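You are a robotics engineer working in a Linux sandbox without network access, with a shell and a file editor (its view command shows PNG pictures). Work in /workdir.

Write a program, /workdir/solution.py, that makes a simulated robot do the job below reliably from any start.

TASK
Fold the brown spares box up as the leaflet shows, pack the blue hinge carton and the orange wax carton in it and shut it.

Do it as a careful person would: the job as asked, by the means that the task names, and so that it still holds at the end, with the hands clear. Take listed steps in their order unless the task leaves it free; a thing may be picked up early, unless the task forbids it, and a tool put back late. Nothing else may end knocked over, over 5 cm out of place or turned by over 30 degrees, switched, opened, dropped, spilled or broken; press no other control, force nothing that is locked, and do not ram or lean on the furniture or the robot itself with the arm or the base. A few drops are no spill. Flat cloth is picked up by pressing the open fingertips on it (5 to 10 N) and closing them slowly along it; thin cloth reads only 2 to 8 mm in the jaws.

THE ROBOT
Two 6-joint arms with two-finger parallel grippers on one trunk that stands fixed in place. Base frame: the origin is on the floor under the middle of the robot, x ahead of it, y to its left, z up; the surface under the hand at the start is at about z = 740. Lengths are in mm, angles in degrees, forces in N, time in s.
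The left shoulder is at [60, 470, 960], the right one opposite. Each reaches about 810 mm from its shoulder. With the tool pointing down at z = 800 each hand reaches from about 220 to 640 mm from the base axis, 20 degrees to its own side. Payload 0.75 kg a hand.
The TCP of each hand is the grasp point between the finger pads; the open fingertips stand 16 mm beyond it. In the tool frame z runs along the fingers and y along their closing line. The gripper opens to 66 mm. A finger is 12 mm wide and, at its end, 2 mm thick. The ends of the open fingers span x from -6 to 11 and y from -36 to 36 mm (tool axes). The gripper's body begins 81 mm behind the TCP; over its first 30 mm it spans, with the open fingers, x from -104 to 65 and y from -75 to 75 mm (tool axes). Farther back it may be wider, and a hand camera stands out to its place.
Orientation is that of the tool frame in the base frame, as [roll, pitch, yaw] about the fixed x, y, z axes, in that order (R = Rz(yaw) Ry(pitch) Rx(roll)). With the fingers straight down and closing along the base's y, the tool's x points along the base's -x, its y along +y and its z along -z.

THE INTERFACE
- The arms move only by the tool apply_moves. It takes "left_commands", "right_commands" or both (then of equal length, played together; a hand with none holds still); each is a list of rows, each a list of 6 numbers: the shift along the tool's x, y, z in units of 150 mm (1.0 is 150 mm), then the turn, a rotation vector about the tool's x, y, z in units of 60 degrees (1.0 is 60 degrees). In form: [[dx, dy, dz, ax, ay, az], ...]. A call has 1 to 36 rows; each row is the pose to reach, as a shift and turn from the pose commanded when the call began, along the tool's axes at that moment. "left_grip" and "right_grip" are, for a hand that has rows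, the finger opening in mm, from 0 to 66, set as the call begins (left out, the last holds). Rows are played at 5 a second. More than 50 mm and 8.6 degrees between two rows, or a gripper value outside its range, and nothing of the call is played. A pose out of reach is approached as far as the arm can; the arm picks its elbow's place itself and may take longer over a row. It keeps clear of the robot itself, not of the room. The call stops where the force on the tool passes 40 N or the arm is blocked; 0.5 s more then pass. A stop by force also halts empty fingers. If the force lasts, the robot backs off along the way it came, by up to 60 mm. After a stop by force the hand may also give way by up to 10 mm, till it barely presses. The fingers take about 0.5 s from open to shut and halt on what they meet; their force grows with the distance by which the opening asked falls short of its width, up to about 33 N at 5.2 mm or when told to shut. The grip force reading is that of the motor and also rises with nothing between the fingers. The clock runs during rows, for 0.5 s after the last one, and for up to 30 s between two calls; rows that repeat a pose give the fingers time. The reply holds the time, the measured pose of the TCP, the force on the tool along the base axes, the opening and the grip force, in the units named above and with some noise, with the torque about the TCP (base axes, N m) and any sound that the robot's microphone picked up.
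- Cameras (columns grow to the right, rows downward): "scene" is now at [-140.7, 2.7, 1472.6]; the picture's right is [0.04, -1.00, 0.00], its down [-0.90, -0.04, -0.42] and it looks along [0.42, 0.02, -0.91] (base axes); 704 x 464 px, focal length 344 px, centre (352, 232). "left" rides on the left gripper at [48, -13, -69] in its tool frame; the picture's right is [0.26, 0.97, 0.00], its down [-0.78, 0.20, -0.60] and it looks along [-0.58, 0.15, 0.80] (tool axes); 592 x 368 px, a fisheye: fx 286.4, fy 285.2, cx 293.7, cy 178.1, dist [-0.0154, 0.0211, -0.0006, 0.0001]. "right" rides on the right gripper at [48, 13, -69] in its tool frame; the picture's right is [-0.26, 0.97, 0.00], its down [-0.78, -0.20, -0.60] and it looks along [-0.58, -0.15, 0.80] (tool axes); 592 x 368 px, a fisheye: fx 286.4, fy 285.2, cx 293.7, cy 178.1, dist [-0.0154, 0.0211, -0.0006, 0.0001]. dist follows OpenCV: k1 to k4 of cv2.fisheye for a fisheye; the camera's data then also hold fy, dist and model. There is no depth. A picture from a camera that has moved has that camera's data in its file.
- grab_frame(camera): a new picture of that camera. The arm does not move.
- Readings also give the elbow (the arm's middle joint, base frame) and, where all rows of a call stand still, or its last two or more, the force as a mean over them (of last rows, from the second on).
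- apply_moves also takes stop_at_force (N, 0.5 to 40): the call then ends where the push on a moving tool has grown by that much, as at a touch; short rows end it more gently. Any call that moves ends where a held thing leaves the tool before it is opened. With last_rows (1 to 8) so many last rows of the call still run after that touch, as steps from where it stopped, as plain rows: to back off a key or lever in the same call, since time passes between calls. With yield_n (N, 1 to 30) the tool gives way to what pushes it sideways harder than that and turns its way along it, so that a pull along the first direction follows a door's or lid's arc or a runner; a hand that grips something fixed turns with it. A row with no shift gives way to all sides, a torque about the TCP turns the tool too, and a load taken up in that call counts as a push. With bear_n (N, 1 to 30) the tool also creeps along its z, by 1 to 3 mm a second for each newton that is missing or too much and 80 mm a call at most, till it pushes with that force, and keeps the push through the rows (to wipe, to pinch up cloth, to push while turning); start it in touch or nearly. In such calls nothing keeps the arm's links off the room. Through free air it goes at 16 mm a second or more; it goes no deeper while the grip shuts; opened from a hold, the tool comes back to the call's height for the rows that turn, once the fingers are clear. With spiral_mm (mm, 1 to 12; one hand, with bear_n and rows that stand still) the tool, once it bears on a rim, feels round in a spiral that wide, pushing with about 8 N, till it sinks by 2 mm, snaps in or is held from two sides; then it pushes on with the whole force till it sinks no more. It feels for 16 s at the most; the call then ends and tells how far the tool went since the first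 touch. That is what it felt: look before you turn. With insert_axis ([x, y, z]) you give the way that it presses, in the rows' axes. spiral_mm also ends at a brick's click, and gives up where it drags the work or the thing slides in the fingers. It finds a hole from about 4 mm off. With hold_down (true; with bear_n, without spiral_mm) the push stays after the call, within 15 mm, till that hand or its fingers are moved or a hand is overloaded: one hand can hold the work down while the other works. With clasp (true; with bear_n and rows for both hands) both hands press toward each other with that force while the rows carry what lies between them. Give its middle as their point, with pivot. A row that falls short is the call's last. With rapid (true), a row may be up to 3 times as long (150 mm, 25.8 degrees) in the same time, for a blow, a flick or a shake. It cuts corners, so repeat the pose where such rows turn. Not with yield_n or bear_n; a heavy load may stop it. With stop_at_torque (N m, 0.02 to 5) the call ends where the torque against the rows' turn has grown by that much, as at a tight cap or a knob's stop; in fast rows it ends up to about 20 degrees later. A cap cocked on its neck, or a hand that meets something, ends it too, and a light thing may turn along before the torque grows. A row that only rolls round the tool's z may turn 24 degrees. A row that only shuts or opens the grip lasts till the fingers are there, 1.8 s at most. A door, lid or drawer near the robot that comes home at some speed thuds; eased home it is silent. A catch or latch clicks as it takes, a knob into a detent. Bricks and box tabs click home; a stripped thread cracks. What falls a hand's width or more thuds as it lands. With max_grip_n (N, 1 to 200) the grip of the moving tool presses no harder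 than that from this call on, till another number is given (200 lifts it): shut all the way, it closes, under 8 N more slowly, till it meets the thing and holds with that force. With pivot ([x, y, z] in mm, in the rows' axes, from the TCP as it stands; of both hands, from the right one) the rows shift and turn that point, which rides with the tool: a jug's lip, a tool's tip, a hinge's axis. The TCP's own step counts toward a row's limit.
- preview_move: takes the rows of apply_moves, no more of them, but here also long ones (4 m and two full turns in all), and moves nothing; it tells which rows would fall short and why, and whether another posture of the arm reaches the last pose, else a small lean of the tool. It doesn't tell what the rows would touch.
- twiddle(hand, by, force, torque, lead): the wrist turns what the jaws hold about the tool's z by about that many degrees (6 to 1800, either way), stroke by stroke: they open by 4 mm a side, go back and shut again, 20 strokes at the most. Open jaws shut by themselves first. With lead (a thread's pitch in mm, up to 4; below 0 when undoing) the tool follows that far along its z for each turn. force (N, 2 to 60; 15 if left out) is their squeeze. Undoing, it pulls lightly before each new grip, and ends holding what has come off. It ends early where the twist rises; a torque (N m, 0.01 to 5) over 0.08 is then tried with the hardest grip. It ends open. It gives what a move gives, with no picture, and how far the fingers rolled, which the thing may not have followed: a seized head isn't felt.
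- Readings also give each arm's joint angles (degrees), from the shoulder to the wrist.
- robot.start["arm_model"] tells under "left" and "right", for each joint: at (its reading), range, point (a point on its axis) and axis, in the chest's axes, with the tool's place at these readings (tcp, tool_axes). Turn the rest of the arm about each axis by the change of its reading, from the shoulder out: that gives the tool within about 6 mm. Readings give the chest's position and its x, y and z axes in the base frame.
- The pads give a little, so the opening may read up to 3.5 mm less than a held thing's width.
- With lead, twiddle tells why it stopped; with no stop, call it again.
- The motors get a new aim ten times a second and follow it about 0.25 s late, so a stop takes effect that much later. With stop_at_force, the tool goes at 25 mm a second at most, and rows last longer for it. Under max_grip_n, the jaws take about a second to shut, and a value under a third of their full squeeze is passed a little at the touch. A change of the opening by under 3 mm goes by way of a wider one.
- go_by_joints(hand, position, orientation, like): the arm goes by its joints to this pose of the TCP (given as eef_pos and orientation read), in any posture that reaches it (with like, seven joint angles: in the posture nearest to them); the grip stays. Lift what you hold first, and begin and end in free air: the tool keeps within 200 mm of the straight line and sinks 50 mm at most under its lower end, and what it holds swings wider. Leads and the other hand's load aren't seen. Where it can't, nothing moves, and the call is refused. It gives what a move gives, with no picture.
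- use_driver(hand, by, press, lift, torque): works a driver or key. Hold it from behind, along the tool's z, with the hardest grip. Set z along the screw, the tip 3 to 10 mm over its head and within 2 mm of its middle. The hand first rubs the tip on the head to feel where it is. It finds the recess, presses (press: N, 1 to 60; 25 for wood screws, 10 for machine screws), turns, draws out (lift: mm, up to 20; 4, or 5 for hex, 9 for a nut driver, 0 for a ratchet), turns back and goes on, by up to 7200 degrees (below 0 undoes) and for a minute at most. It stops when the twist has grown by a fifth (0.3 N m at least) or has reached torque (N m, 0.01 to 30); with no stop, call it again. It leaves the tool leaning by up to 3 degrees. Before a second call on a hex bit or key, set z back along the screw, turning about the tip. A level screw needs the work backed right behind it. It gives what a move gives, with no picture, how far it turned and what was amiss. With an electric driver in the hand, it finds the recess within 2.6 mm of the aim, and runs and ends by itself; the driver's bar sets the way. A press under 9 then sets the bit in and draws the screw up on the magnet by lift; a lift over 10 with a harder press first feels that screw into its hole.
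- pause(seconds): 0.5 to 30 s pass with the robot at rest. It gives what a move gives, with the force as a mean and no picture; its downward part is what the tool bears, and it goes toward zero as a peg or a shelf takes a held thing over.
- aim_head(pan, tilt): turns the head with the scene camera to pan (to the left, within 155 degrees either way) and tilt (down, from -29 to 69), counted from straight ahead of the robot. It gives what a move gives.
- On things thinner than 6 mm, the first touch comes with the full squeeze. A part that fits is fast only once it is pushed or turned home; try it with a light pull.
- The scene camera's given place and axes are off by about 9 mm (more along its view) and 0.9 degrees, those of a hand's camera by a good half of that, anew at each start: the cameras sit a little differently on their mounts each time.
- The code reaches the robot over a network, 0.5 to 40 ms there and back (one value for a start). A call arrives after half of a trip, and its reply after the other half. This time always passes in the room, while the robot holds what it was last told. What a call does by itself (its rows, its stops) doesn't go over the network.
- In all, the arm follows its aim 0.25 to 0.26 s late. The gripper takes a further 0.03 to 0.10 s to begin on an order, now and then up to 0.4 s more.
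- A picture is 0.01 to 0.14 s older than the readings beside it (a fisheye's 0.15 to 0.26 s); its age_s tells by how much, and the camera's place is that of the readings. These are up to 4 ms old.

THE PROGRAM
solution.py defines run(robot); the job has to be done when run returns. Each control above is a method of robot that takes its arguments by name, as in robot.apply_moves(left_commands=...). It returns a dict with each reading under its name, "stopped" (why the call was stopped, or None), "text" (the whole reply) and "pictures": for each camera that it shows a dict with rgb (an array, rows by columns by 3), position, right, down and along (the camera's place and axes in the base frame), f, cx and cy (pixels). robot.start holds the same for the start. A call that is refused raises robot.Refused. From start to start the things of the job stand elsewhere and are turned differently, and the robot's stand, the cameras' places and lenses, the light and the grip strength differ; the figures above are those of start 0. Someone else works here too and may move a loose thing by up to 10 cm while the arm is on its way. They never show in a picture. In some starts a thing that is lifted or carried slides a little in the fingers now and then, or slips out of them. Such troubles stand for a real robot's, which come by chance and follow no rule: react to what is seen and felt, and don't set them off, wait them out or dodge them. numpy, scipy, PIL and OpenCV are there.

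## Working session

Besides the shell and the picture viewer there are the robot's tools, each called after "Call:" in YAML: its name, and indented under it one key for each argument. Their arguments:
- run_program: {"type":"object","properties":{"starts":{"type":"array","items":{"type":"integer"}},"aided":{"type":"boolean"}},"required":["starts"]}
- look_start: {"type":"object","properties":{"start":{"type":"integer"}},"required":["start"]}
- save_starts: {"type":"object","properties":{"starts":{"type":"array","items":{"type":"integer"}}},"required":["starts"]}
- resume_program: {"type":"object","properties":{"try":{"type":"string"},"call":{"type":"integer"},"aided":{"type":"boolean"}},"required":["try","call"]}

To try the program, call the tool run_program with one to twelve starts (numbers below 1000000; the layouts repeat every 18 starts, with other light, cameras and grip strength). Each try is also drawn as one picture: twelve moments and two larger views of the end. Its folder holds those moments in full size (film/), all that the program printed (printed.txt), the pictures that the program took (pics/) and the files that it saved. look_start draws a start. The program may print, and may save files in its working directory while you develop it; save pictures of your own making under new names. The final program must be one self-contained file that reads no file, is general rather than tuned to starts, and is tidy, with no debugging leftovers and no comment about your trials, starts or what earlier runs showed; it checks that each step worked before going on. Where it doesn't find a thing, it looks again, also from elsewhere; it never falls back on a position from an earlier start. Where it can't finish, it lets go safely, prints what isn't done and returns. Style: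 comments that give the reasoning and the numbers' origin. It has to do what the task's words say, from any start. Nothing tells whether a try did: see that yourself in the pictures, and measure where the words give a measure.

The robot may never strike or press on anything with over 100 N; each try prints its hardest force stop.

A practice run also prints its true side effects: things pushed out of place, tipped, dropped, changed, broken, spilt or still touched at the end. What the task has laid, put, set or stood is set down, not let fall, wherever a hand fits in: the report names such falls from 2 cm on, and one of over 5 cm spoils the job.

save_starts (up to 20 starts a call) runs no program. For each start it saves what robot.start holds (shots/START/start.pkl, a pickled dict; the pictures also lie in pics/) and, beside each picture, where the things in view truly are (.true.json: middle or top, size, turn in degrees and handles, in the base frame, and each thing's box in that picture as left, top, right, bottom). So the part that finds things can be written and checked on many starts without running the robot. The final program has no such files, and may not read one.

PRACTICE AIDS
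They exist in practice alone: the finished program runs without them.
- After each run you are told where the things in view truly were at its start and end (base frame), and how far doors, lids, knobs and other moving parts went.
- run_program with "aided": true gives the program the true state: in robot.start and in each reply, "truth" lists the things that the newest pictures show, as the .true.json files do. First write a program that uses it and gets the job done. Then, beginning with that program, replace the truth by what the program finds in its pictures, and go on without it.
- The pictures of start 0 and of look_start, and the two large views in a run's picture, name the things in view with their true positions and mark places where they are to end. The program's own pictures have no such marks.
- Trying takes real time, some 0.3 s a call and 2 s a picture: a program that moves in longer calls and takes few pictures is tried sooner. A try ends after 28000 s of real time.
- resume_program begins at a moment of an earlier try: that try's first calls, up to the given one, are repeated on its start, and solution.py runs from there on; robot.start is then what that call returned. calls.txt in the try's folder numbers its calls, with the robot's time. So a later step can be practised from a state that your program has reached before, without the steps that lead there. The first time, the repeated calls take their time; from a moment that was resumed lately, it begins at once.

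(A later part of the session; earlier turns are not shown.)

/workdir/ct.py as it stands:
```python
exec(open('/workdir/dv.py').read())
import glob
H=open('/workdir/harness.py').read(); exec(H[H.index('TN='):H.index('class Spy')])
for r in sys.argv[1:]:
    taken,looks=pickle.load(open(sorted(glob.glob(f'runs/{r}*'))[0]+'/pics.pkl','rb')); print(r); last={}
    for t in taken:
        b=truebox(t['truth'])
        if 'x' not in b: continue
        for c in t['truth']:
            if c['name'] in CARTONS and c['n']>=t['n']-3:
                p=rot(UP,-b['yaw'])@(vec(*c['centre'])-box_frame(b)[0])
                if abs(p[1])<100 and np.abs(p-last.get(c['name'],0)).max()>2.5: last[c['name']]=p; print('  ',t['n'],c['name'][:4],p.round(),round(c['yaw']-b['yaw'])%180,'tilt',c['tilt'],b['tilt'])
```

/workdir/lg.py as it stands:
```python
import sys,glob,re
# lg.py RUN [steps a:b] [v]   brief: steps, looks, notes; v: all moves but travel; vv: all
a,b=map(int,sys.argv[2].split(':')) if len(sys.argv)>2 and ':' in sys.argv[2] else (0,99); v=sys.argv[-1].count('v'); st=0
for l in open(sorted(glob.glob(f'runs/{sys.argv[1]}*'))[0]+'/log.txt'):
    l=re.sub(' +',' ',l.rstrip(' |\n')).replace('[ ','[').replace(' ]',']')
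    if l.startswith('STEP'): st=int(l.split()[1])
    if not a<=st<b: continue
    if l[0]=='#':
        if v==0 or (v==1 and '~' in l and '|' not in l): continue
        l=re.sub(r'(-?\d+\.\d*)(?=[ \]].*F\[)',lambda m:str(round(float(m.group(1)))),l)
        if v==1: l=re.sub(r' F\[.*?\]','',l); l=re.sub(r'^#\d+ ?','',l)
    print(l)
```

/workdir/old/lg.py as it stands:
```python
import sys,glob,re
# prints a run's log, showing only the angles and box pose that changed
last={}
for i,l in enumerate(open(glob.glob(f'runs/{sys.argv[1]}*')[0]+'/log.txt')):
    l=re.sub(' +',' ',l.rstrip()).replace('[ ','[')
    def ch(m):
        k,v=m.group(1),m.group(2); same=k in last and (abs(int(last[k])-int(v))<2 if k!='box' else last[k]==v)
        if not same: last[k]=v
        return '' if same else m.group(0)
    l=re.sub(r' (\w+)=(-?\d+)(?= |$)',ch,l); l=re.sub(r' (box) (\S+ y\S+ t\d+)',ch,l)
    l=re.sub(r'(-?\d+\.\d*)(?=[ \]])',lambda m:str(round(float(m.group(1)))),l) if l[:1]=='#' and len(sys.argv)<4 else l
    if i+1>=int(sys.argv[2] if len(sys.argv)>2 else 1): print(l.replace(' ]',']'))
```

Call:
run_program:
  starts: [19,22,24,26]
  aided: true

```text
start 19: the program ran to its end; ended at 1002 s after 526 calls; force stops 0; side effects: none; picture: runs/077_start19/film.png
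truly, at the start (base frame, mm): brown spares box middle [342.0, 55.0, 741.0], turned -52.0 degrees; blue hinge carton middle [361.0, 361.0, 749.0], turned -173.0 degrees; brown spares box inside top [345.0, 58.0, 743.0], turned -52.0 degrees; orange wax carton middle [458.0, -244.0, 749.0], turned -54.0 degrees; brown spares box right front ear middle [348.0, -111.0, 741.0], turned to -0.0 degrees (shut 90.0, open 0.0); brown spares box right outer wall middle [428.0, -55.0, 741.0], turned to 0.0 degrees (shut 90.0, open 0.0); brown spares box right wall top middle [449.0, -83.0, 741.0], turned to 0.0 degrees (shut 90.0, open 0.0); brown spares box front wall middle [265.0, -5.0, 741.0], turned to 0.0 degrees (shut 90.0, open 0.0); brown spares box right inner wall middle [470.0, -110.0, 741.0], turned to 0.0 degrees (shut 90.0, open 0.0); brown spares box left outer wall middle [255.0, 166.0, 741.0], turned to 0.0 degrees (shut 90.0, open 0.0); brown spares box left back ear middle [335.0, 221.0, 741.0], turned to 0.0 degrees (shut 90.0, open 0.0); brown spares box left wall top middle [234.0, 193.0, 741.0], turned to 0.0 degrees (shut 90.0, open 0.0); brown spares box right back ear middle [501.0, 8.0, 741.0], turned to 0.0 degrees (shut 90.0, open 0.0); brown spares box left inner wall middle [213.0, 220.0, 741.0], turned to 0.0 degrees (shut 90.0, open 0.0); brown spares box back wall middle [419.0, 116.0, 741.0], turned to -0.0 degrees (shut 90.0, open 0.0); brown spares box left front ear middle [182.0, 102.0, 741.0], turned to -0.0 degrees (shut 90.0, open 0.0)
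truly, at the end (base frame, mm): brown spares box left wall top middle [376.0, 108.0, 805.0], turned to 84.7 degrees (shut 90.0, open 0.0); brown spares box right wall top middle [379.0, -102.0, 805.0], turned to 83.8 degrees (shut 90.0, open 0.0); brown spares box left outer wall middle [376.0, 112.0, 773.0], turned to 89.6 degrees (shut 90.0, open 0.0); brown spares box right outer wall middle [379.0, -105.0, 773.0], turned to 89.6 degrees (shut 90.0, open 0.0); brown spares box left inner wall middle [376.0, 104.0, 774.0], turned to 94.6 degrees (shut 90.0, open 0.0); brown spares box right inner wall middle [379.0, -98.0, 774.0], turned to 95.6 degrees (shut 90.0, open 0.0); brown spares box lid middle [378.0, 3.0, 802.0], turned to 90.8 degrees (shut 90.0, open 0.0); brown spares box front wall middle [311.0, 2.0, 773.0], turned to 89.1 degrees (shut 90.0, open 0.0)
truly, parts that move: brown spares box right front ear turns from 90 (shut) to 0 (open) degrees: -0 at the start, -55.3 to 144.8 on the way, 89.6 at the end; brown spares box right outer wall turns from 90 (shut) to 0 (open) degrees: 0 at the start, -2 to 90.4 on the way, 89.6 at the end; brown spares box right wall top turns from 90 (shut) to 0 (open) degrees: 0 at the start, -0.7 to 98.9 on the way, 83.8 at the end; brown spares box front wall turns from 90 (shut) to 0 (open) degrees: 0 at the start, -1.8 to 154 on the way, 89.1 at the end; brown spares box right inner wall turns from 90 (shut) to 0 (open) degrees: 0 at the start, 0 to 109.4 on the way, 95.6 at the end; brown spares box left outer wall turns from 90 (shut) to 0 (open) degrees: 0 at the start, -2.6 to 90.4 on the way, 89.6 at the end; brown spares box left back ear turns from 90 (shut) to 0 (open) degrees: 0 at the start, -71.2 to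 145 on the way, 89.6 at the end; brown spares box left wall top turns from 90 (shut) to 0 (open) degrees: 0 at the start, -0.9 to 98.8 on the way, 84.7 at the end
DONE

start 22: the program ran to its end; ended at 989 s after 509 calls; force stops 0; side effects: none; picture: runs/077_start22/film.png
truly, at the start (base frame, mm): brown spares box middle [323.0, -35.0, 741.0], turned -83.0 degrees; blue hinge carton middle [309.0, 369.0, 749.0], turned -119.0 degrees; brown spares box inside top [327.0, -35.0, 743.0], turned -83.0 degrees; orange wax carton middle [487.0, -360.0, 749.0], turned 146.0 degrees; brown spares box left outer wall middle [307.0, 104.0, 741.0], turned to 0.0 degrees (shut 90.0, open 0.0); brown spares box left wall top middle [303.0, 139.0, 741.0], turned to 0.0 degrees (shut 90.0, open 0.0); brown spares box left front ear middle [211.0, 88.0, 741.0], turned to -0.0 degrees (shut 90.0, open 0.0); brown spares box front wall middle [226.0, -47.0, 741.0], turned to 0.0 degrees (shut 90.0, open 0.0); brown spares box left inner wall middle [299.0, 173.0, 741.0], turned to 0.0 degrees (shut 90.0, open 0.0); brown spares box right front ear middle [243.0, -180.0, 741.0], turned to -0.0 degrees (shut 90.0, open 0.0); brown spares box right outer wall middle [339.0, -174.0, 741.0], turned to 0.0 degrees (shut 90.0, open 0.0); brown spares box left back ear middle [403.0, 110.0, 741.0], turned to 0.0 degrees (shut 90.0, open 0.0); brown spares box right wall top middle [344.0, -209.0, 741.0], turned to 0.0 degrees (shut 90.0, open 0.0); brown spares box right inner wall middle [348.0, -243.0, 741.0], turned to 0.0 degrees (shut 90.0, open 0.0); brown spares box right back ear middle [435.0, -158.0, 741.0], turned to 0.0 degrees (shut 90.0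, open 0.0); brown spares box back wall middle [421.0, -24.0, 741.0], turned to -0.0 degrees (shut 90.0, open 0.0)
truly, at the end (base frame, mm): brown spares box left wall top middle [383.0, 101.0, 805.0], turned to 83.7 degrees (shut 90.0, open 0.0); brown spares box right wall top middle [378.0, -110.0, 805.0], turned to 81.3 degrees (shut 90.0, open 0.0); brown spares box left outer wall middle [383.0, 104.0, 773.0], turned to 89.6 degrees (shut 90.0, open 0.0); brown spares box right outer wall middle [378.0, -113.0, 773.0], turned to 89.6 degrees (shut 90.0, open 0.0); brown spares box left inner wall middle [383.0, 97.0, 774.0], turned to 95.6 degrees (shut 90.0, open 0.0); brown spares box right inner wall middle [378.0, -106.0, 774.0], turned to 97.9 degrees (shut 90.0, open 0.0); brown spares box lid middle [381.0, -5.0, 802.0], turned to 90.8 degrees (shut 90.0, open 0.0); brown spares box front wall middle [314.0, -3.0, 773.0], turned to 89.1 degrees (shut 90.0, open 0.0); spares box leaflet middle [763.0, -160.0, 873.0], turned -105.0 degrees
truly, parts that move: brown spares box left outer wall turns from 90 (shut) to 0 (open) degrees: 0 at the start, -4.2 to 90.4 on the way, 89.6 at the end; brown spares box left wall top turns from 90 (shut) to 0 (open) degrees: 0 at the start, -1.2 to 98.9 on the way, 83.7 at the end; brown spares box left front ear turns from 90 (shut) to 0 (open) degrees: -0 at the start, -58.5 to 150.4 on the way, 89.6 at the end; brown spares box front wall turns from 90 (shut) to 0 (open) degrees: 0 at the start, -0.8 to 154.9 on the way, 89.1 at the end; brown spares box left inner wall turns from 90 (shut) to 0 (open) degrees: 0 at the start, 0 to 110.1 on the way, 95.6 at the end; brown spares box right front ear turns from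 90 (shut) to 0 (open) degrees: -0 at the start, -58.5 to 146.7 on the way, 89.6 at the end; brown spares box right outer wall turns from 90 (shut) to 0 (open) degrees: 0 at the start, -2 to 90.4 on the way, 89.6 at the end; brown spares box left back ear turns from 90 (shut) to 0 (open) degrees: 0 at the start, -36.9 to 145.1 on the way, 89.6 at the end
DONE

start 24: the program ran to its end; ended at 1064 s after 557 calls; force stops 1, the hardest at 40 N; side effects: none; picture: runs/077_start24/film.png
truly, at the start (base frame, mm): brown spares box middle [348.0, 142.0, 741.0], turned -58.0 degrees; blue hinge carton middle [399.0, 430.0, 749.0], turned 151.0 degrees; brown spares box inside top [351.0, 144.0, 743.0], turned -58.0 degrees; orange wax carton middle [399.0, -250.0, 749.0], turned 51.0 degrees; brown spares box right front ear middle [338.0, -24.0, 741.0], turned to -0.0 degrees (shut 90.0, open 0.0); brown spares box front wall middle [265.0, 90.0, 741.0], turned to 0.0 degrees (shut 90.0, open 0.0); brown spares box right outer wall middle [423.0, 24.0, 741.0], turned to 0.0 degrees (shut 90.0, open 0.0); brown spares box left lid wing middle [449.0, 349.0, 741.0], turned to 0.0 degrees (shut 90.0, open 0.0); brown spares box right wall top middle [442.0, -6.0, 741.0], turned to 0.0 degrees (shut 90.0, open 0.0); brown spares box right inner wall middle [460.0, -35.0, 741.0], turned to 0.0 degrees (shut 90.0, open 0.0); brown spares box left back ear middle [358.0, 308.0, 741.0], turned to 0.0 degrees (shut 90.0, open 0.0); brown spares box lid middle [512.0, 246.0, 741.0], turned to -0.0 degrees (shut 90.0, open 0.0); brown spares box tuck flap middle [591.0, 296.0, 741.0], turned to -0.0 degrees (shut 90.0, open 0.0); brown spares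 box left front ear middle [194.0, 204.0, 741.0], turned to -0.0 degrees (shut 90.0, open 0.0); brown spares box right back ear middle [502.0, 80.0, 741.0], turned to 0.0 degrees (shut 90.0, open 0.0); brown spares box back wall middle [431.0, 194.0, 741.0], turned to -0.0 degrees (shut 90.0, open 0.0)
truly, at the end (base frame, mm): brown spares box left wall top middle [378.0, 106.0, 804.0], turned to 92.6 degrees (shut 90.0, open 0.0); brown spares box right wall top middle [380.0, -104.0, 805.0], turned to 81.2 degrees (shut 90.0, open 0.0); brown spares box left outer wall middle [378.0, 110.0, 773.0], turned to 89.6 degrees (shut 90.0, open 0.0); brown spares box right outer wall middle [380.0, -107.0, 773.0], turned to 89.6 degrees (shut 90.0, open 0.0); brown spares box left lid wing middle [378.0, 99.0, 779.0], turned to 89.2 degrees (shut 90.0, open 0.0); brown spares box left inner wall middle [378.0, 103.0, 773.0], turned to 86.7 degrees (shut 90.0, open 0.0); brown spares box right inner wall middle [380.0, -100.0, 775.0], turned to 98.1 degrees (shut 90.0, open 0.0); brown spares box lid middle [379.0, 1.0, 802.0], turned to 90.8 degrees (shut 90.0, open 0.0); brown spares box front wall middle [312.0, 1.0, 773.0], turned to 89.1 degrees (shut 90.0, open 0.0)
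truly, parts that move: brown spares box right front ear turns from 90 (shut) to 0 (open) degrees: -0 at the start, -30.7 to 145 on the way, 89.6 at the end; brown spares box front wall turns from 90 (shut) to 0 (open) degrees: 0 at the start, -0.6 to 147.7 on the way, 89.1 at the end; brown spares box right outer wall turns from 90 (shut) to 0 (open) degrees: 0 at the start, -2 to 90.4 on the way, 89.6 at the end; brown spares box left lid wing turns from 90 (shut) to 0 (open) degrees: 0 at the start, 0 to 163.3 on the way, 89.2 at the end; brown spares box right wall top turns from 90 (shut) to 0 (open) degrees: 0 at the start, -0.8 to 98.9 on the way, 81.2 at the end; brown spares box right inner wall turns from 90 (shut) to 0 (open) degrees: 0 at the start, 0 to 110.3 on the way, 98.1 at the end; brown spares box left back ear turns from 90 (shut) to 0 (open) degrees: 0 at the start, -75.9 to 144.9 on the way, 89.6 at the end; brown spares box lid turns from 90 (shut) to 0 (open) degrees: -0 at the start, -12.1 to 90.9 on the way, 90.8 at the end
Trying to start the front wall: the front fold stands at only 2 degrees
DONE

start 26: the program ran to its end; ended at 976 s after 503 calls; force stops 0; side effects: none; picture: runs/077_start26/film.png
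truly, at the start (base frame, mm): brown spares box middle [266.0, -7.0, 741.0], turned -99.0 degrees; blue hinge carton middle [310.0, 402.0, 749.0], turned 28.0 degrees; brown spares box inside top [270.0, -7.0, 743.0], turned -99.0 degrees; orange wax carton middle [461.0, -260.0, 749.0], turned -80.0 degrees; brown spares box right back ear middle [341.0, -155.0, 741.0], turned to 0.0 degrees (shut 90.0, open 0.0); brown spares box right lid wing middle [442.0, -156.0, 741.0], turned to 0.0 degrees (shut 90.0, open 0.0); brown spares box left back ear middle [382.0, 112.0, 741.0], turned to 0.0 degrees (shut 90.0, open 0.0); brown spares box left inner wall middle [298.0, 200.0, 741.0], turned to 0.0 degrees (shut 90.0, open 0.0); brown spares box left wall top middle [293.0, 166.0, 741.0], turned to 0.0 degrees (shut 90.0, open 0.0); brown spares box left outer wall middle [288.0, 132.0, 741.0], turned to 0.0 degrees (shut 90.0, open 0.0); brown spares box right outer wall middle [245.0, -145.0, 741.0], turned to 0.0 degrees (shut 90.0, open 0.0); brown spares box right wall top middle [239.0, -179.0, 741.0], turned to 0.0 degrees (shut 90.0, open 0.0); brown spares box back wall middle [363.0, -22.0, 741.0], turned to -0.0 degrees (shut 90.0, open 0.0); brown spares box lid middle [458.0, -36.0, 741.0], turned to -0.0 degrees (shut 90.0, open 0.0); brown spares box right inner wall middle [234.0, -213.0, 741.0], turned to 0.0 degrees (shut 90.0, open 0.0); brown spares box left lid wing middle [478.0, 83.0, 741.0], turned to 0.0 degrees (shut 90.0, open 0.0)
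truly, at the end (base frame, mm): brown spares box right wall top middle [361.0, -104.0, 805.0], turned to 81.8 degrees (shut 90.0, open 0.0); brown spares box left wall top middle [365.0, 106.0, 805.0], turned to 81.5 degrees (shut 90.0, open 0.0); brown spares box right outer wall middle [360.0, -108.0, 773.0], turned to 89.6 degrees (shut 90.0, open 0.0); brown spares box right inner wall middle [361.0, -100.0, 774.0], turned to 97.4 degrees (shut 90.0, open 0.0); brown spares box left outer wall middle [365.0, 109.0, 773.0], turned to 89.6 degrees (shut 90.0, open 0.0); brown spares box left inner wall middle [365.0, 102.0, 774.0], turned to 97.7 degrees (shut 90.0, open 0.0); brown spares box lid middle [363.0, 1.0, 802.0], turned to 90.8 degrees (shut 90.0, open 0.0); brown spares box front wall middle [296.0, 2.0, 773.0], turned to 89.1 degrees (shut 90.0, open 0.0)
truly, parts that move: brown spares box right back ear turns from 90 (shut) to 0 (open) degrees: 0 at the start, -76.7 to 143.6 on the way, 89.6 at the end; brown spares box right lid wing turns from 90 (shut) to 0 (open) degrees: 0 at the start, -16.8 to 162.2 on the way, 91.5 at the end; brown spares box left back ear turns from 90 (shut) to 0 (open) degrees: 0 at the start, -76.7 to 146.8 on the way, 89.6 at the end; brown spares box left inner wall turns from 90 (shut) to 0 (open) degrees: 0 at the start, 0 to 110.8 on the way, 97.7 at the end; brown spares box left wall top turns from 90 (shut) to 0 (open) degrees: 0 at the start, -1.9 to 81.5 on the way, 81.5 at the end; brown spares box left outer wall turns from 90 (shut) to 0 (open) degrees: 0 at the start, -0.2 to 90.4 on the way, 89.6 at the end; brown spares box right outer wall turns from 90 (shut) to 0 (open) degrees: 0 at the start, -2.1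 to 90.4 on the way, 89.6 at the end; brown spares box right wall top turns from 90 (shut) to 0 (open) degrees: 0 at the start, -1.1 to 98.8 on the way, 81.8 at the end
DONE
```

```bash
cd /workdir; for r in 19 22 24 26; do echo == $r; python3 lg.py 077_start$r | grep -E "STOP|PRINT|NOTE" | cut -c1-110; done; python3 lg.py 077_start24 5:7 v | cut -c1-170; python3 ct.py 075 077
```

```text
== 19
NOTE 326 heard click, click
NOTE 366 heard click, click
STOP 486 stopped in row 4 (left hand): the held thing left the tool; the commanded pose is now the
PRINT DONE
== 22
STOP 305 stopped in row 4 (right hand): the held thing left the tool; the commanded pose is now the
NOTE 307 heard click, click
NOTE 348 heard click, click
STOP 442 stopped in row 4 (right hand): the held thing left the tool; the commanded pose is now the
PRINT DONE
== 24
STOP 159 stopped in row 7 (right hand): the held thing left the tool; the commanded pose is now the
PRINT Trying to start the front wall: the front fold stands at only 2 degrees
STOP 234 stopped in row 19 (left hand): the force on the tool passed its limit at 40 N (the reading
NOTE 359 heard click, click
NOTE 399 heard click, click
PRINT DONE
== 26
STOP 290 stopped in row 2 (right hand): the held thing left the tool; the commanded pose is now the
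NOTE 296 heard click, click
STOP 339 stopped in row 3 (left hand): the held thing left the tool; the commanded pose is now the
NOTE 341 heard click, click
STOP 436 stopped in row 4 (right hand): the held thing left the tool; the commanded pose is now the
PRINT DONE
STEP 5 start the front wall after call 140 t=230
let_go:9 L[23 89 73] e[0 0 -1] w0.0/26
LOOK6 #145 [312.1 22.7 20.6] err [0.7 1.1 0.3] rbe=18/11
crank:12 R[-89 -106 2] e[-1 -1 -1] w66.0/0 | back=19
crank:14 R[-89 -107 2] e[-1 -2 -1] w59.2/10 | y=20
crank:15 R[-89 -106 3] e[-1 -1 0] w59.0/10 | rfe=32
crank:18 R[-87 -106 53] e[1 0 0] w66.0/0 | rfe=8
LOOK7 #153 [312.1 21.2 21.2] err [0.9 0.8 0.5] rfe=15/8 rbe=18/11
take_ear:10 R[-97 -135 7] e[0 1 1] w66.0/0
take_ear:11 R[-97 -135 6] e[0 1 1] w53.9/34
drag:8 R[-80 -137 8] e[0 0 0] w53.9/33 | x=352 yaw=12
press:10 L[11 64 4] e[-1 -1 1] w0.0/26 | rfe=10
STOP 159 stopped in row 7 (right hand): the held thing left the tool; the commanded pose is now the
BYJ 159 left go_on
BYJ 160 right go_on
start_wall:17 R[-90 -133 23] e[0 1 0] w44.0/0 | yaw=11
start_wall:18 R[-90 -134 23] e[0 0 0] w66.0/0
start_wall:20 R[-62 -125 98] e[-1 1 1] w66.0/0
LOOK8 #167 [352.8 20.3 11.6] err [1. 1.3 0.2] front=2/0 rfe=11/11 rbe=18/11
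PRINT Trying to start the front wall: the front fold stands at only 2 degrees
BYJ 168 right back_off
back_off:14 R[-60 -127 100] e[0 0 0] w66.0/0
back_off:15 R[-60 -127 110] e[0 0 0] w66.0/0
BYJ 172 left back_off
LOOK9 #177 [353.2 19.3 11.6] err [1.2 0.3 0.4] front=1/0 rfe=12/11 rbe=18/11
let_go:9 L[11 92 72] e[2 0 -2] w0.0/26
LOOK10 #182 [352.8 20.2 11.5] err [0.8 1.2 0.3] rfe=16/11 rbe=18/11
take_ear:10 R[-97 -137 5] e[0 -1 0] w66.0/0
take_ear:11 R[-97 -137 5] e[-1 -1 -1] w54.1/33
drag:8 R[-95 -140 6] e[1 -1 -1] w54.1/33 | x=349 yaw=14
press:10 L[11 64 4] e[-1 -1 1] w0.0/26 | y=18 rfe=14
start_wall:17 R[-90 -137 21] e[0 -3 -2] w54.1/33 | rfe=20 front=23
start_wall:18 R[-90 -137 21] e[0 -3 -2] w66.0/0 | rfe=11
start_wall:20 R[-61 -125 97] e[0 0 0] w66.0/0
LOOK11 #193 [350.1 19.4 14.] err [0.9 1.4 0.1] front=23/23 rfe=12/11 rbe=18/11
STEP 6 fold up the front wall after call 193 t=306
press:10 L[9 65 4] e[-1 -1 1] w0.0/25
fold_front:20 R[-96 -151 4] e[-4 -1 1] w0.0/24 | rfe=-0 front=0
fold_front:21 R[-93 -151 64] e[-1 -1 0] w0.0/23 | rfe=6 front=10
fold_front:24 R[-131 -41 6] e[0 1 0] w65.8/0
fold_front:26 R[-71 -37 51] e[-3 5 2] w66.0/0 | x=364 y=21 yaw=19 front=70
fold_front:26 R[-31 -38 42] e[-2 4 1] w66.0/0 | front=116 ro=-2
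fold_front:26 R[-19 -38 27] e[-3 4 5] w66.0/0 | rfe=-20 front=144 ro=0 lfe=-20
fold_front:28 R[-99 -73 88] e[1 -1 -2] w66.0/0 | rfe=-13 front=88 lfe=-14
fold_front:29 R[62 -252 130] e[2 -2 0] w66.0/0
LOOK12 #208 [366. 22. 19.3] err [0.9 1.1 0.2] front=88/88 lfe=-18/-14 rfe=-12/-13 rbe=18/11
075
   424 blue [ 2. 34. 12.] 1 tilt 0 0
   452 oran [  3. -35.  12.] 0 tilt 0 0
077
   401 blue [ 2. 37. 12.] 1 tilt 0 0
   429 oran [  4. -33.  12.] 0 tilt 0 0
```

```bash
cd /workdir && for r in 19 22 24 26; do echo == $r; python3 lg.py 077_start$r 19:20 v | grep -E "tuck|shut_lid:17|LOOK" | cut -c1-140; done
```

```text
== 19
LOOK36 #504 [376.1 3.4 1.1] err [-2.3 0.2 0.3] lid=-0/0 flap=54/55
tuck_flap:19 R[51 -17 222] e[-3 -2 -3] w43.9/0
tuck_flap:21 R[-21 -14 147] e[-3 1 -3] w44.5/2 | back=91 lid=28 flap=117
tuck_flap:33 R[-20 -13 90] e[-2 1 -3] w44.9/3 | lid=72 flap=115 rw=89
tuck_flap:36 R[-22 -14 86] e[-2 0 0] w45.2/4 | lid=76 flap=104
tuck_flap:39 R[-20 -15 85] e[0 -1 -1] w50.3/0 | flap=101
tuck_flap:39 R[-17 -16 84] e[3 -2 -2] w58.5/0
LOOK37 #518 [375.2 3.7 0.4] err [-3.2 0.7 -0.4] lid=76/77 flap=92/101
shut_lid:17 R[-22 -18 64] e[2 -3 0] w58.1/0 | front=89 lid=91 flap=89
LOOK38 #526 [375.9 3. 0.9] err [-1.6 0.1 0.1] lid=88/91 lw=90/92 rw=75/89
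== 22
LOOK33 #487 [376.8 3.4 -0.] err [-4.4 7. 1.1] lid=1/-0 flap=47/54
tuck_flap:19 R[46 -15 226] e[-3 0 -1] w43.9/0
tuck_flap:21 R[-23 -13 146] e[-5 2 -4] w44.4/1 | y=-4 back=91 lid=30 flap=116
tuck_flap:33 R[-21 -13 91] e[-2 0 -3] w44.9/4 | lid=72 flap=112
tuck_flap:36 R[-22 -13 85] e[-2 0 -1] w45.1/4 | lid=76 flap=101
tuck_flap:39 R[-20 -13 85] e[1 0 -1] w50.2/1
tuck_flap:39 R[-18 -14 84] e[2 -1 -2] w58.3/1
LOOK34 #501 [376.3 3.9 -0.4] err [-4.9 7.9 0.6] lid=76/77 flap=94/100
shut_lid:17 R[-22 -17 64] e[2 -2 0] w57.8/0 | lid=91 flap=89
LOOK35 #509 [376.4 3.2 -0.1] err [-4.1 7.7 1.2] lid=87/91 lw=90/89 rw=90/90
== 24
LOOK39 #534 [379.7 2.1 1.] err [0.9 1.3 0.5] lid=1/0 flap=48/54
tuck_flap:19 R[54 -13 225] e[-1 2 -2] w43.8/0
tuck_flap:21 R[-20 -14 147] e[-2 1 -3] w44.4/2 | lid=28 flap=118 back=91 lt=90 li=89
tuck_flap:33 R[-20 -14 91] e[-2 0 -2] w44.9/3 | lw=93 lid=72 flap=115 rw=89
tuck_flap:36 R[-22 -13 86] e[-2 1 0] w45.1/4 | lw=94 lid=76 flap=103
tuck_flap:39 R[-20 -14 86] e[0 0 0] w50.2/0 | flap=100 lt=92 li=87
tuck_flap:39 R[-19 -14 85] e[2 0 -1] w58.3/0
LOOK40 #549 [380.3 3.4 0.7] err [1.5 2.6 0.2] lid=75/76 flap=87/100 lt=82/93 li=98/87
shut_lid:17 R[-23 -17 64] e[2 -2 0] w57.9/0 | lid=91 flap=89
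LOOK41 #557 [379.7 3.3 0.8] err [0.6 1.8 0.2] lid=86/91 lt=82/93 li=98/87 lw=90/89 rw=90/89
== 26
LOOK32 #481 [377.3 1.4 1.2] err [8.1 -2.8 0.] lid=0/-0 flap=50/55
tuck_flap:19 R[48 -16 222] e[-3 0 -4] w43.9/0
tuck_flap:21 R[-16 -16 144] e[3 -1 -6] w37.0/5 | x=368 yaw=0 back=91 lid=26 flap=132
tuck_flap:33 R[-13 -17 91] e[2 -1 -1] w47.9/2 | x=365 y=2 yaw=-1 lid=69 lw=89 flap=129
tuck_flap:36 R[-13 -17 87] e[3 -1 2] w43.6/6 | lid=74 flap=130
tuck_flap:39 R[-13 -17 86] e[3 -1 0] w51.8/5 | flap=115
tuck_flap:39 R[-12 -18 84] e[4 -2 -1] w58.4/0 | lid=76 flap=101
LOOK33 #495 [372.8 -1. -1.3] err [8. -2.6 -0.2] lid=75/76 flap=104/101
shut_lid:17 R[-17 -19 65] e[8 -4 1] w57.8/0 | x=363 lid=91 front=89 flap=89
LOOK34 #503 [371. -1.4 -1.3] err [8.5 -2.3 -0.1] lid=87/91 lw=90/89 rw=90/92
```

```bash
cd /workdir && for r in 077_start19 077_start22 077_start24 075_start14; do echo == $r; python3 lg.py $r 11:12 vv | grep -E "lock_side|NOTE" | sed -n '4,20p' | cut -c1-140; done; python3 lg.py 077_start24 12:20 vv | grep -E "lt=|li=" | cut -c1-150
```

```text
== 077_start19
#323 lock_side:12 R[-2 -109 16] e[4 0 2] F[3 -2 10] w29.2/4 | rt=99 ri=59 back=86
#324 lock_side:18 R[-5 -106 20] e[1 -1 -4] F[15 15 -11] w8.2/27 | rt=71 ri=109
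#325 lock_side:19 R[-5 -106 23] e[1 -2 0] F[5 4 0] w9.9/2
NOTE 326 heard click, click
#326 lock_side:20 R[-10 -107 3] e[-4 -1 -7] F[3 5 6] w9.5/0 | rt=84 ri=96
#327 lock_side:23 R[-8 -111 3] e[-2 -6 -7] F[-1 -2 3] w29.2/0
#328 lock_side:24 R[-5 -107 92] e[1 -2 2] F[0 0 -8] w29.6/0
== 077_start22
#299 lock_side:12 R[-2 -110 16] e[4 0 2] F[1 -3 9] w28.7/3 | y=-4 rt=99 ri=59 back=86
#300 lock_side:18 R[-5 -106 19] e[1 -1 -5] F[13 15 -12] w8.3/21 | rt=70 ri=110
#301 lock_side:19 R[-5 -106 19] e[1 -1 -5] F[3 3 0] w10.0/5
#302 lock_side:20 R[-6 -106 8] e[0 0 -2] F[-3 -5 11] w10.4/5
#303 lock_side:18 R[-9 -108 14] e[-3 -3 -10] F[4 5 -17] w8.3/25 | x=429 y=-7 yaw=-2 tilt=2 lo=2
#304 lock_side:19 R[-5 -107 25] e[1 -2 1] F[0 0 -2] w9.9/4
NOTE 307 heard click, click
#308 lock_side:20 R[-7 -107 5] e[-1 -2 -4] F[2 2 6] w9.5/2 | y=-5 tilt=0 rt=82 ri=99
#309 lock_side:23 R[-7 -111 4] e[-1 -6 -6] F[-3 -5 4] w30.1/0 | yaw=-1
#310 lock_side:24 R[-7 -105 91] e[-1 0 1] F[0 1 -7] w30.4/0
== 077_start24
#353 lock_side:12 R[-3 -110 15] e[3 0 1] F[-2 -4 7] w28.6/3 | rt=99 ri=60 back=86
#354 lock_side:18 R[-6 -106 19] e[0 -1 -6] F[13 15 -12] w8.4/27 | front=90 rt=70 ri=110
#355 lock_side:19 R[-6 -106 19] e[0 -1 -5] F[3 3 0] w8.6/13
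#356 lock_side:20 R[-8 -105 6] e[-2 0 -4] F[0 3 8] w10.8/5
#357 lock_side:18 R[-9 -108 15] e[-3 -3 -9] F[7 9 -16] w8.4/24 | y=-7 tilt=3 lo=2
#358 lock_side:19 R[-6 -107 24] e[0 -2 0] F[0 -1 -10] w9.0/4 | x=428 tilt=1 lo=1
NOTE 359 heard click, click
#359 lock_side:20 R[-8 -107 3] e[-2 -2 -6] F[-3 -3 4] w10.6/2 | y=-5 rt=82 ri=99
#360 lock_side:23 R[-6 -112 3] e[0 -6 -6] F[4 3 1] w29.3/0
#361 lock_side:24 R[-5 -108 92] e[1 -3 2] F[1 1 -8] w29.5/0
== 075_start14
#300 lock_side:12 R[-8 -107 10] e[-2 3 -4] F[-3 -5 8] w28.8/9 | x=428 y=-3 yaw=0 ri=61 back=86
#301 lock_side:18 R[-10 -103 16] e[-4 2 -8] F[14 17 -14] w8.4/18 | ri=110
#302 lock_side:19 R[-11 -104 16] e[-4 1 -8] F[3 2 0] w10.2/4 | x=426 y=-4 yaw=-1
#303 lock_side:20 R[-9 -104 9] e[-3 2 -1] F[3 4 8] w10.4/5
#304 lock_side:18 R[-11 -106 14] e[-5 -1 -10] F[1 3 -16] w8.3/24 | y=-7 yaw=-1 tilt=2 lo=2
#305 lock_side:19 R[-10 -106 15] e[-4 -1 -9] F[6 6 1] w8.9/8 | x=424 tilt=0
#306 lock_side:20 R[-10 -106 3] e[-4 -1 -6] F[-3 -2 6] w9.4/1 | ri=101
#307 lock_side:18 R[-11 -108 13] e[-5 -3 -10] F[5 7 -17] w8.3/30 | y=-8 tilt=3 ri=103
#308 lock_side:19 R[-11 -107 14] e[-5 -2 -10] F[4 3 -1] w9.4/2 | tilt=0
NOTE 309 heard click, click
#309 lock_side:20 R[-8 -106 5] e[-2 0 -5] F[3 3 6] w9.4/2 | y=-6 ri=100
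#310 lock_side:23 R[-8 -108 4] e[-2 -2 -6] F[-6 -6 1] w30.5/0
#311 lock_side:24 R[-5 -104 92] e[1 1 2] F[0 1 -8] w30.5/0
#382 crank:15 L[-8 178 3] e[0 1 0] F[-9 9 21] w58.7/9 | lt=2 li=31
#383 crank:18 L[-6 178 53] e[2 1 0] F[9 -8 -6] w65.8/0 | lt=-1 li=9
#386 raise_side:12 L[-4 211 63] e[1 -5 2] F[1 3 -9] w66.0/1 | x=429 lo=18 lt=10 li=24
#387 raise_side:14 L[-7 105 84] e[-1 -1 -1] F[-9 12 1] w66.0/0 | lbe=90 lfe=90 lo=90 lt=5 li=15
#388 raise_side:17 L[-5 78 64] e[1 -6 3] F[-1 5 6] w65.6/0 | y=-7 yaw=-2 lt=80 li=23
#389 raise_side:19 L[-6 160 116] e[0 0 1] F[1 -1 -7] w65.8/0 | lbe=83 lfe=86 lo=46 lt=38 li=12
LOOK26 #392 [431. -5. -1.9] err [0.2 2. 0.1] lfe=79/86 lo=46/46 li=15/12
#395 lock_side:10 L[-3 87 62] e[3 2 -1] F[-7 8 7] w27.7/1 | lbe=90 lfe=90 lo=90 lt=90 li=20
#396 lock_side:12 L[-3 110 16] e[3 0 2] F[3 2 9] w28.8/4 | lt=99 li=59
#397 lock_side:18 L[-5 106 18] e[1 1 -6] F[13 -15 -15] w8.4/27 | lt=71 li=109
#398 lock_side:19 L[-4 106 24] e[2 2 0] F[3 -3 -8] w8.8/13 | lt=79 li=101
#399 lock_side:20 L[-10 107 4] e[-4 1 -6] F[-5 5 6] w9.9/1 | lt=86 li=95
#536 press:10 L[-32 104 67] e[3 -2 1] F[-2 3 21] w0.0/23 | lt=89 li=91
#540 tuck_flap:21 R[-20 -14 147] e[-2 1 -3] F[-10 -12 3] w44.4/2 | lid=28 flap=118 back=91 lt=90 li=89
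#543 tuck_flap:39 R[-20 -14 86] e[0 0 0] F[-7 -10 3] w50.2/0 | flap=100 lt=92 li=87
LOOK40 #549 [380.3 3.4 0.7] err [1.5 2.6 0.2] lid=75/76 flap=87/100 lt=82/93 li=98/87
LOOK41 #557 [379.7 3.3 0.8] err [0.6 1.8 0.2] lid=86/91 lt=82/93 li=98/87 lw=90/89 rw=90/89
```

```bash
cd /workdir && python3 lg.py 077_start24 7:8 vv | cut -c1-170; for r in 075_start13 075_start14 075_start15 075_start17 077_start19 077_start22 077_start26; do echo == $r; python3 lg.py $r 6:7 vv | grep -E "press|:26|:24" | cut -c1-140; done
```

```text
STEP 7 fold up the back wall after call 208 t=346
#209~hover:3 R[-101 -91 99] e[1 1 0] F[12 7 -4] w44.0/0
LOOK13 #212 [365.2 22.7 19.] err [0.2 2.1 0.1] rbe=18/11
#213 clamp_front:12 R[-67 -61 32] e[-1 1 0] F[1 1 4] w44.0/0
#214 clamp_front:13 R[-66 -61 31] e[0 1 -1] F[3 2 4] w2.0/33
#215 let_go:9 L[10 91 74] e[1 1 0] F[4 -9 -7] w0.0/26
#216~stand_by:7 L[74 255 190] e[1 -3 0] F[7 -6 -2] w66.0/0
#217 drag:8 R[-88 -52 33] e[0 1 0] F[12 8 -6] w1.8/33 | x=348 y=18 yaw=14
#218 clamp_front:20 R[-68 -63 31] e[-2 -1 -2] F[8 7 2] w1.8/33 | y=15 front=90
#219~press:5 L[21 224 74] e[0 -1 0] F[2 0 5] w0.0/26
#220 press:10 L[14 199 3] e[-1 -1 0] F[-8 9 31] w0.0/26 | x=346
#221 let_go:6 R[-68 -64 31] e[-2 -2 -2] F[7 6 -6] w1.8/33
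#222 let_go:7 R[-100 -91 99] e[1 1 -1] F[9 7 -4] w29.7/0 | front=88
#223~fold_back:21 R[186 -202 89] e[1 -2 -1] F[-11 0 5] w65.8/0
#224 fold_back:22 R[195 -117 55] e[-2 3 -1] F[-12 -3 7] w65.8/0
#225 fold_back:25 R[183 -119 80] e[0 0 -2] F[-9 -1 6] w66.0/0 | back=22
#226 fold_back:26 R[185 -121 81] e[2 -2 -1] F[-4 -1 2] w2.2/17 | tilt=2 ro=-2 lid=3 back=28 lo=2 rw=14
#227 fold_back:30 R[67 -123 139] e[1 -4 -4] F[14 0 -7] w2.2/17 | tilt=0 lid=6 lo=0 rw=2
#228 fold_back:30 R[-20 -123 110] e[2 -4 -2] F[11 0 -8] w2.4/17 | lbe=2 rbe=2 rw=-8
#229 fold_back:30 R[-47 -123 81] e[5 -4 1] F[5 -2 0] w3.1/17 | ro=-0 lbe=-4 rbe=-4 rw=-10
#230 fold_back:31 R[-48 -123 80] e[4 -4 0] F[4 -1 4] w3.1/17 | lbe=-6 rbe=-6
#231 let_go:9 L[21 224 73] e[1 0 -1] F[7 -5 -7] w0.0/26 | lbe=-9 lid=12 rbe=-9
#232~fold_back:35 L[15 50 88] e[-2 0 0] F[-5 9 3] w0.0/26 | lbe=-12 rbe=-12 back=141
#233 fold_back:36 L[17 50 45] e[0 0 2] F[1 1 9] w0.0/26 | lid=9
STOP 234 stopped in row 19 (left hand): the force on the tool passed its limit at 40 N (the reading
BYJ 234 left go_on
BYJ 235 right go_on
#237 fold_back:37 L[7 48 29] e[1 -2 4] F[-2 6 20] w0.0/0 R[-57 -121 67] e[-2 -2 -6] F[3 0 -12] w2.2/14 | lbe=-68 lid=-10 rbe=-68 back=160 rw=-16
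#239 fold_back:40 L[17 50 103] e[-1 0 -1] F[0 -1 -7] w0.0/0 | x=344 yaw=13 lbe=-53 lid=1 rbe=-53 back=151
#240~press:5 L[20 225 74] e[0 0 0] F[6 -6 -6] w0.0/0 | lbe=-50 rbe=-50
#241 press:10 L[16 200 3] e[1 0 0] F[-5 6 20] w0.0/0
#242 fold_back:42 R[57 -121 141] e[0 -1 -2] F[-11 -1 5] w2.2/14 | lbe=-43 rbe=-43 rw=-2
#243 fold_back:43 R[56 -200 142] e[-1 0 0] F[12 0 -10] w65.8/0
#244 let_go:9 L[20 224 73] e[-1 0 -1] F[6 -6 -7] w0.0/0
#246~stand_by:7 R[-72 -301 189] e[1 1 -1] F[9 0 0] w65.8/0 | back=92
LOOK14 #249 [344.7 16.9 13.5] err [0.6 1.2 0.1] back=91/92 lid=2/1 lbe=-43/-43 rbe=-43/-43 rw=-1/-3
== 075_start13
#163 press:10 L[12 63 3] e[1 -2 0] F[-3 8 25] w0.0/17
#168 fold_front:24 R[-132 -43 7] e[0 -1 0] F[-7 -7 7] w66.1/0
#169 fold_front:26 R[-72 -36 51] e[-4 6 2] F[-16 -5 4] w66.1/0 | x=358 y=19 yaw=17 front=75
#170 fold_front:26 R[-29 -38 42] e[0 4 0] F[-13 -5 7] w66.1/0 | rfe=1 front=124
#171 fold_front:26 R[-20 -40 27] e[-4 2 5] F[-18 -12 21] w66.1/0 | rfe=-29 front=148 lfe=-29
== 075_start14
#142 press:10 L[9 66 4] e[0 -1 1] F[-5 9 23] w0.0/24
#147 fold_front:24 R[-132 -42 7] e[0 0 1] F[-5 -5 7] w66.0/0
#148 fold_front:26 R[-70 -36 51] e[-2 6 2] F[-15 -5 5] w66.0/1 | x=364 y=17 yaw=18 front=72
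#149 fold_front:26 R[-30 -38 43] e[-1 4 2] F[-15 -5 8] w66.0/0 | ro=-2 front=118
#150 fold_front:26 R[-17 -39 27] e[-2 3 5] F[-18 -11 19] w66.0/0 | ro=0 lfe=-21 front=145 rfe=-22
== 075_start15
#142 press:10 L[10 64 4] e[1 -2 2] F[-3 8 23] w0.0/17
#147 fold_front:24 R[-132 -41 8] e[-1 1 2] F[-6 -7 10] w65.7/0
#148 fold_front:26 R[-68 -38 50] e[0 4 1] F[-13 -5 4] w66.0/0 | x=361 yaw=16 front=80
#149 fold_front:26 R[-30 -38 41] e[-1 4 0] F[-12 -3 6] w66.0/0 | rfe=1 front=127
#150 fold_front:26 R[-20 -38 28] e[-4 4 6] F[-17 -12 22] w66.0/0 | rfe=-35 front=150 lfe=-35
== 075_start17
#142 press:10 L[10 65 3] e[1 0 0] F[-6 8 23] w0.0/25
#147 fold_front:24 R[-132 -42 7] e[-1 0 1] F[-7 -8 10] w65.5/0
#148 fold_front:26 R[-69 -37 50] e[-1 5 1] F[-13 -4 2] w66.0/1 | x=360 y=23 yaw=17 front=76
#149 fold_front:26 R[-29 -37 42] e[-1 5 1] F[-13 -3 6] w66.0/1 | front=123 rfe=1
#150 fold_front:26 R[-18 -39 27] e[-3 2 5] F[-18 -11 21] w66.0/0 | lfe=-32 front=149 rfe=-32
== 077_start19
#165 press:10 L[8 61 4] e[-2 -2 1] F[-4 3 19] w0.0/26
#170 fold_front:24 R[-131 -42 6] e[1 0 0] F[-5 -6 9] w65.6/0
#171 fold_front:26 R[-68 -39 48] e[0 3 -1] F[-16 -5 5] w66.0/0 | x=364 y=27 yaw=18 front=76
#172 fold_front:26 R[-31 -39 41] e[-3 3 -1] F[-14 -5 8] w66.0/0 | rfe=2 front=120
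#173 fold_front:26 R[-17 -39 27] e[-2 3 6] F[-18 -11 21] w66.0/0 | rfe=-27 front=147 lfe=-27
== 077_start22
#142 press:10 L[6 66 3] e[0 -2 0] F[-2 5 24] w0.0/25
#147 fold_front:24 R[-132 -42 7] e[0 0 1] F[-7 -6 6] w65.5/0
#148 fold_front:26 R[-70 -38 51] e[-2 4 2] F[-14 -5 5] w66.0/2 | x=369 y=15 yaw=16 front=76
#149 fold_front:26 R[-30 -39 41] e[-1 3 0] F[-13 -4 7] w66.0/2 | front=123 rfe=1
#150 fold_front:26 R[-18 -40 27] e[-2 2 6] F[-18 -11 20] w66.0/1 | lfe=-29 front=148 rfe=-29
== 077_start26
#143 press:10 L[11 65 4] e[1 -1 1] F[-2 6 26] w0.0/15
#148 fold_front:24 R[-130 -41 7] e[1 1 1] F[-8 -6 9] w65.7/0
#149 fold_front:26 R[-69 -36 49] e[-1 6 0] F[-14 -6 4] w66.0/0 | x=350 yaw=17 front=79
#150 fold_front:26 R[-30 -38 40] e[-1 4 -2] F[-15 -5 6] w66.0/0 | front=129 rfe=1
#151 fold_front:26 R[-19 -38 28] e[-4 4 6] F[-17 -10 20] w66.0/0 | lfe=-37 front=150 rfe=-37
```

```bash
cd /workdir && cat replay.py ev.py dv.py | head -120; for r in 075_start13 075_start14 075_start15 075_start17 077_start19 077_start22 077_start24 077_start26; do python3 lg.py $r 16:17 | grep LOOK | tail -1; done
```

```text
# replay.py RUN [look numbers to draw]
exec(open('/workdir/dv.py').read())
taken,looks,mkview=loadrun(sys.argv[1]); show=list(map(int,sys.argv[2:])); ims=[]
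for i,L in enumerate(looks):
    if show and i not in show: continue
    views=[mkview(j) for j in viewsof(taken,L)]; T=L['truth']
    exp={**L['before'],**({k:round(T[k]/3)*3 for k in L['before'] if k in NAMES and k in T} if not os.environ.get('RAW') else {}),**L['unsure']}
    t=time.time(); box,share=follow(views,exp,list(L["unsure"]))
    print(i,'%.1fs %.2f'%(time.time()-t,share),place_of(box)-place_of(T) if 'x' in T else place_of(box),*[f"{ab(n)}={box.get(n,0):.0f}/{T.get(n,999):.0f}" for n in NAMES[1:] if n in L['unsure'] or abs(box.get(n,0)-T.get(n,box.get(n,0)))>3])
    if show: ims+=[cv2.resize(draw(v,box),(592,368),interpolation=cv2.INTER_AREA) for v in views]
if ims: mont(ims)
# ev.py RUN... : tracking statistics over the saved looks
exec(open('/workdir/dv.py').read())
from multiprocessing import Pool
cv2.setNumThreads(1)
def one(run):
    taken,looks,mkview=loadrun(run); R=[]
    for i,L in enumerate(looks):
        views=[mkview(j) for j in viewsof(taken,L)]; T=L['truth']
        if 'x' not in T: continue
        exp={**L['before'],**{k:round(T[k]/3)*3 for k in L['before'] if k in NAMES and k in T},**L['unsure']}
        box,share=follow(views,exp,list(L['unsure']))
        R.append((i,share,place_of(box)-place_of(T),{n:box[n]-T[n] for n in NAMES if n in T and n in box and (n in L['unsure'] or n in('front','back','lid'))}))
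    return R
if __name__=='__main__':
    A={}
    for run,R in zip(sys.argv[1:],Pool(2).map(one,sys.argv[1:],1)):
        if not R: continue
        E=np.array([r[2] for r in R]); m=np.median(E,0); print(run,len(R),'offset',m,'scatter',np.round(np.sqrt(((E-m)**2).mean(0)),2).tolist(),'share',np.percentile([r[1] for r in R],[0,25,50]).round(2).tolist())
        for i,s,e,a in R:
            bad={ab(n):round(v) for n,v in a.items() if abs(v)>(3.5 if n in('back','lid') else 7.5)}
            if bad or np.abs((e-m)*(1,1,2)).max()>3: print('   ',i,'%.2f'%s,e-m,bad)
            for n,v in a.items(): A.setdefault(n.replace('left ','').replace('right ',''),[]).append(v)
    print(*[f'{n}: {np.median(v):.1f}±{np.percentile(np.abs(v-np.median(v)),80):.1f}' for n,v in A.items()],sep=' | ')
# dev: loads the sources into this namespace
import glob,pickle,json,time,sys,os
for _f in sorted(glob.glob('/workdir/src/[a-y]_*.py')): exec(compile(open(_f).read(),_f,'exec'))
np.set_printoptions(precision=1,suppress=True,linewidth=200)
def jq(r,h): return np.delete(np.array(r[h+'_joint angles'],float),2)
TN={'front wall':'front','back wall':'back','tuck flap':'flap','lid':'lid'}
for _s in SIDE: TN.update({f'{_s} front ear':f'{_s} front ear',f'{_s} back ear':f'{_s} back ear',f'{_s} outer wall':f'{_s} outer',f'{_s} wall top':f'{_s} top',f'{_s} inner wall':f'{_s} inner',f'{_s} lid wing':f'{_s} wing'})
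def truebox(T):
    b={}
    for t in T:
        if t['name']=='brown spares box': b.update(x=t['centre'][0],y=t['centre'][1],yaw=t['yaw']+90)
        elif 'now' in t and t['name'].startswith('brown'): b[TN[t['name'][17:]]]=t['now']
    return b
def draw(view,box,pose=None,z=3,crop=True):
    sh=Shape(box); m,l,k,s=view.expected(sh,pose); px,n=view.lines(sh,m,l,s,pose)
    im=cv2.resize(view.picture['rgb'][:,:,::-1],None,fx=z*view.scale,fy=z*view.scale,interpolation=cv2.INTER_CUBIC); im=(255*(im/255)**.75).astype('uint8')
    M=view.match(sh,3,pose); ok=set(M[0][np.abs(view.misfit(sh,M,pose))<1])
    for i,p,nn,kk in zip(m,px,n,k):
        c=((p+.5)*z-.5); cv2.circle(im,tuple((c*16).astype(int).tolist()),20,[(255,255,0),(0,255,0),(255,255,255)][kk] if i in ok else (0,0,255),-1,cv2.LINE_AA,4)
    if not view.fisheye and crop:
        c=np.clip(((px.min(0)+px.max(0))/2).astype(int),(148,92),view.size-(148,92)).astype(int); im=im[(c[1]-92)*z:(c[1]+92)*z,(c[0]-148)*z:(c[0]+148)*z]
    elif view.fisheye: im=im[::-1,::-1]
    return np.ascontiguousarray(im)
def mont(ims,cols=2,f='/workdir/v/a.png'):
    ims=list(ims)
    while len(ims)%cols: ims.append(0*ims[0])
    cv2.imwrite(f,np.vstack([np.hstack(ims[i:i+cols]) for i in range(0,len(ims),cols)]))
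def loadrun(run):
    taken,looks=pickle.load(open(glob.glob(f'/workdir/runs/{run}*')[0]+'/pics.pkl','rb'))
    def mkview(i):
        t=taken[i]; v=View({**t['picture'],'rgb':cv2.imdecode(t['picture']['rgb'],1)},t['pose'],np.zeros((0,4))); v.middles,v.radii=t['middles'],t['radii']; return v
    return taken,looks,mkview
def ab(k): return k if ' ' not in k else ''.join(w[0] for w in k.split())
def viewsof(taken,L):
    a,b=L['views']; sc=[j for j in range(a,b) if taken[j]['cam']=='scene']; return range(a,sc[1] if len(sc)>1 else b)
LOOK31 #477 [378.2 3.9 0.4] err [3. 5.1 0.4] lid=1/-2 flap=53/56 rw=-2/-3
LOOK28 #443 [378.3 3.4 -0.2] err [1.5 6.4 0.8] lid=2/0 flap=53/57 rw=-7/-6
LOOK27 #429 [377.8 5.5 -0.] err [-0.8 1.9 0.3] lid=1/-2 flap=51/56 rw=-3/-3
LOOK30 #473 [377.9 3.9 0.9] err [1.1 -0.1 -0.1] lid=2/0 flap=55/56 rw=-3/-5
LOOK31 #454 [378.1 3.8 0.4] err [-2.3 0.7 -0.5] lid=3/1 flap=53/55 rw=-5/-6
LOOK28 #436 [378.3 1.7 -0.1] err [-6. 6.6 0.7] lid=3/1 flap=51/55 rw=-2/-3
LOOK34 #487 [379.7 2. -0.2] err [1.9 0.8 0.3] lid=1/1 flap=53/55 rw=-5/-6
LOOK27 #430 [376.7 -1. -0.3] err [7.9 -3.8 -0.3] lid=-1/-3 flap=51/55 rw=-3/-4
```

```bash
cd /workdir && RAW=1 python3 replay.py 077_start22 33 34
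```

```text
33 10.5s 0.58 [-4.4  7.   1.1] lid=1/-0 flap=47/54
34 2.8s 0.65 [-4.9  7.9  0.6] lid=76/77 flap=94/100
```

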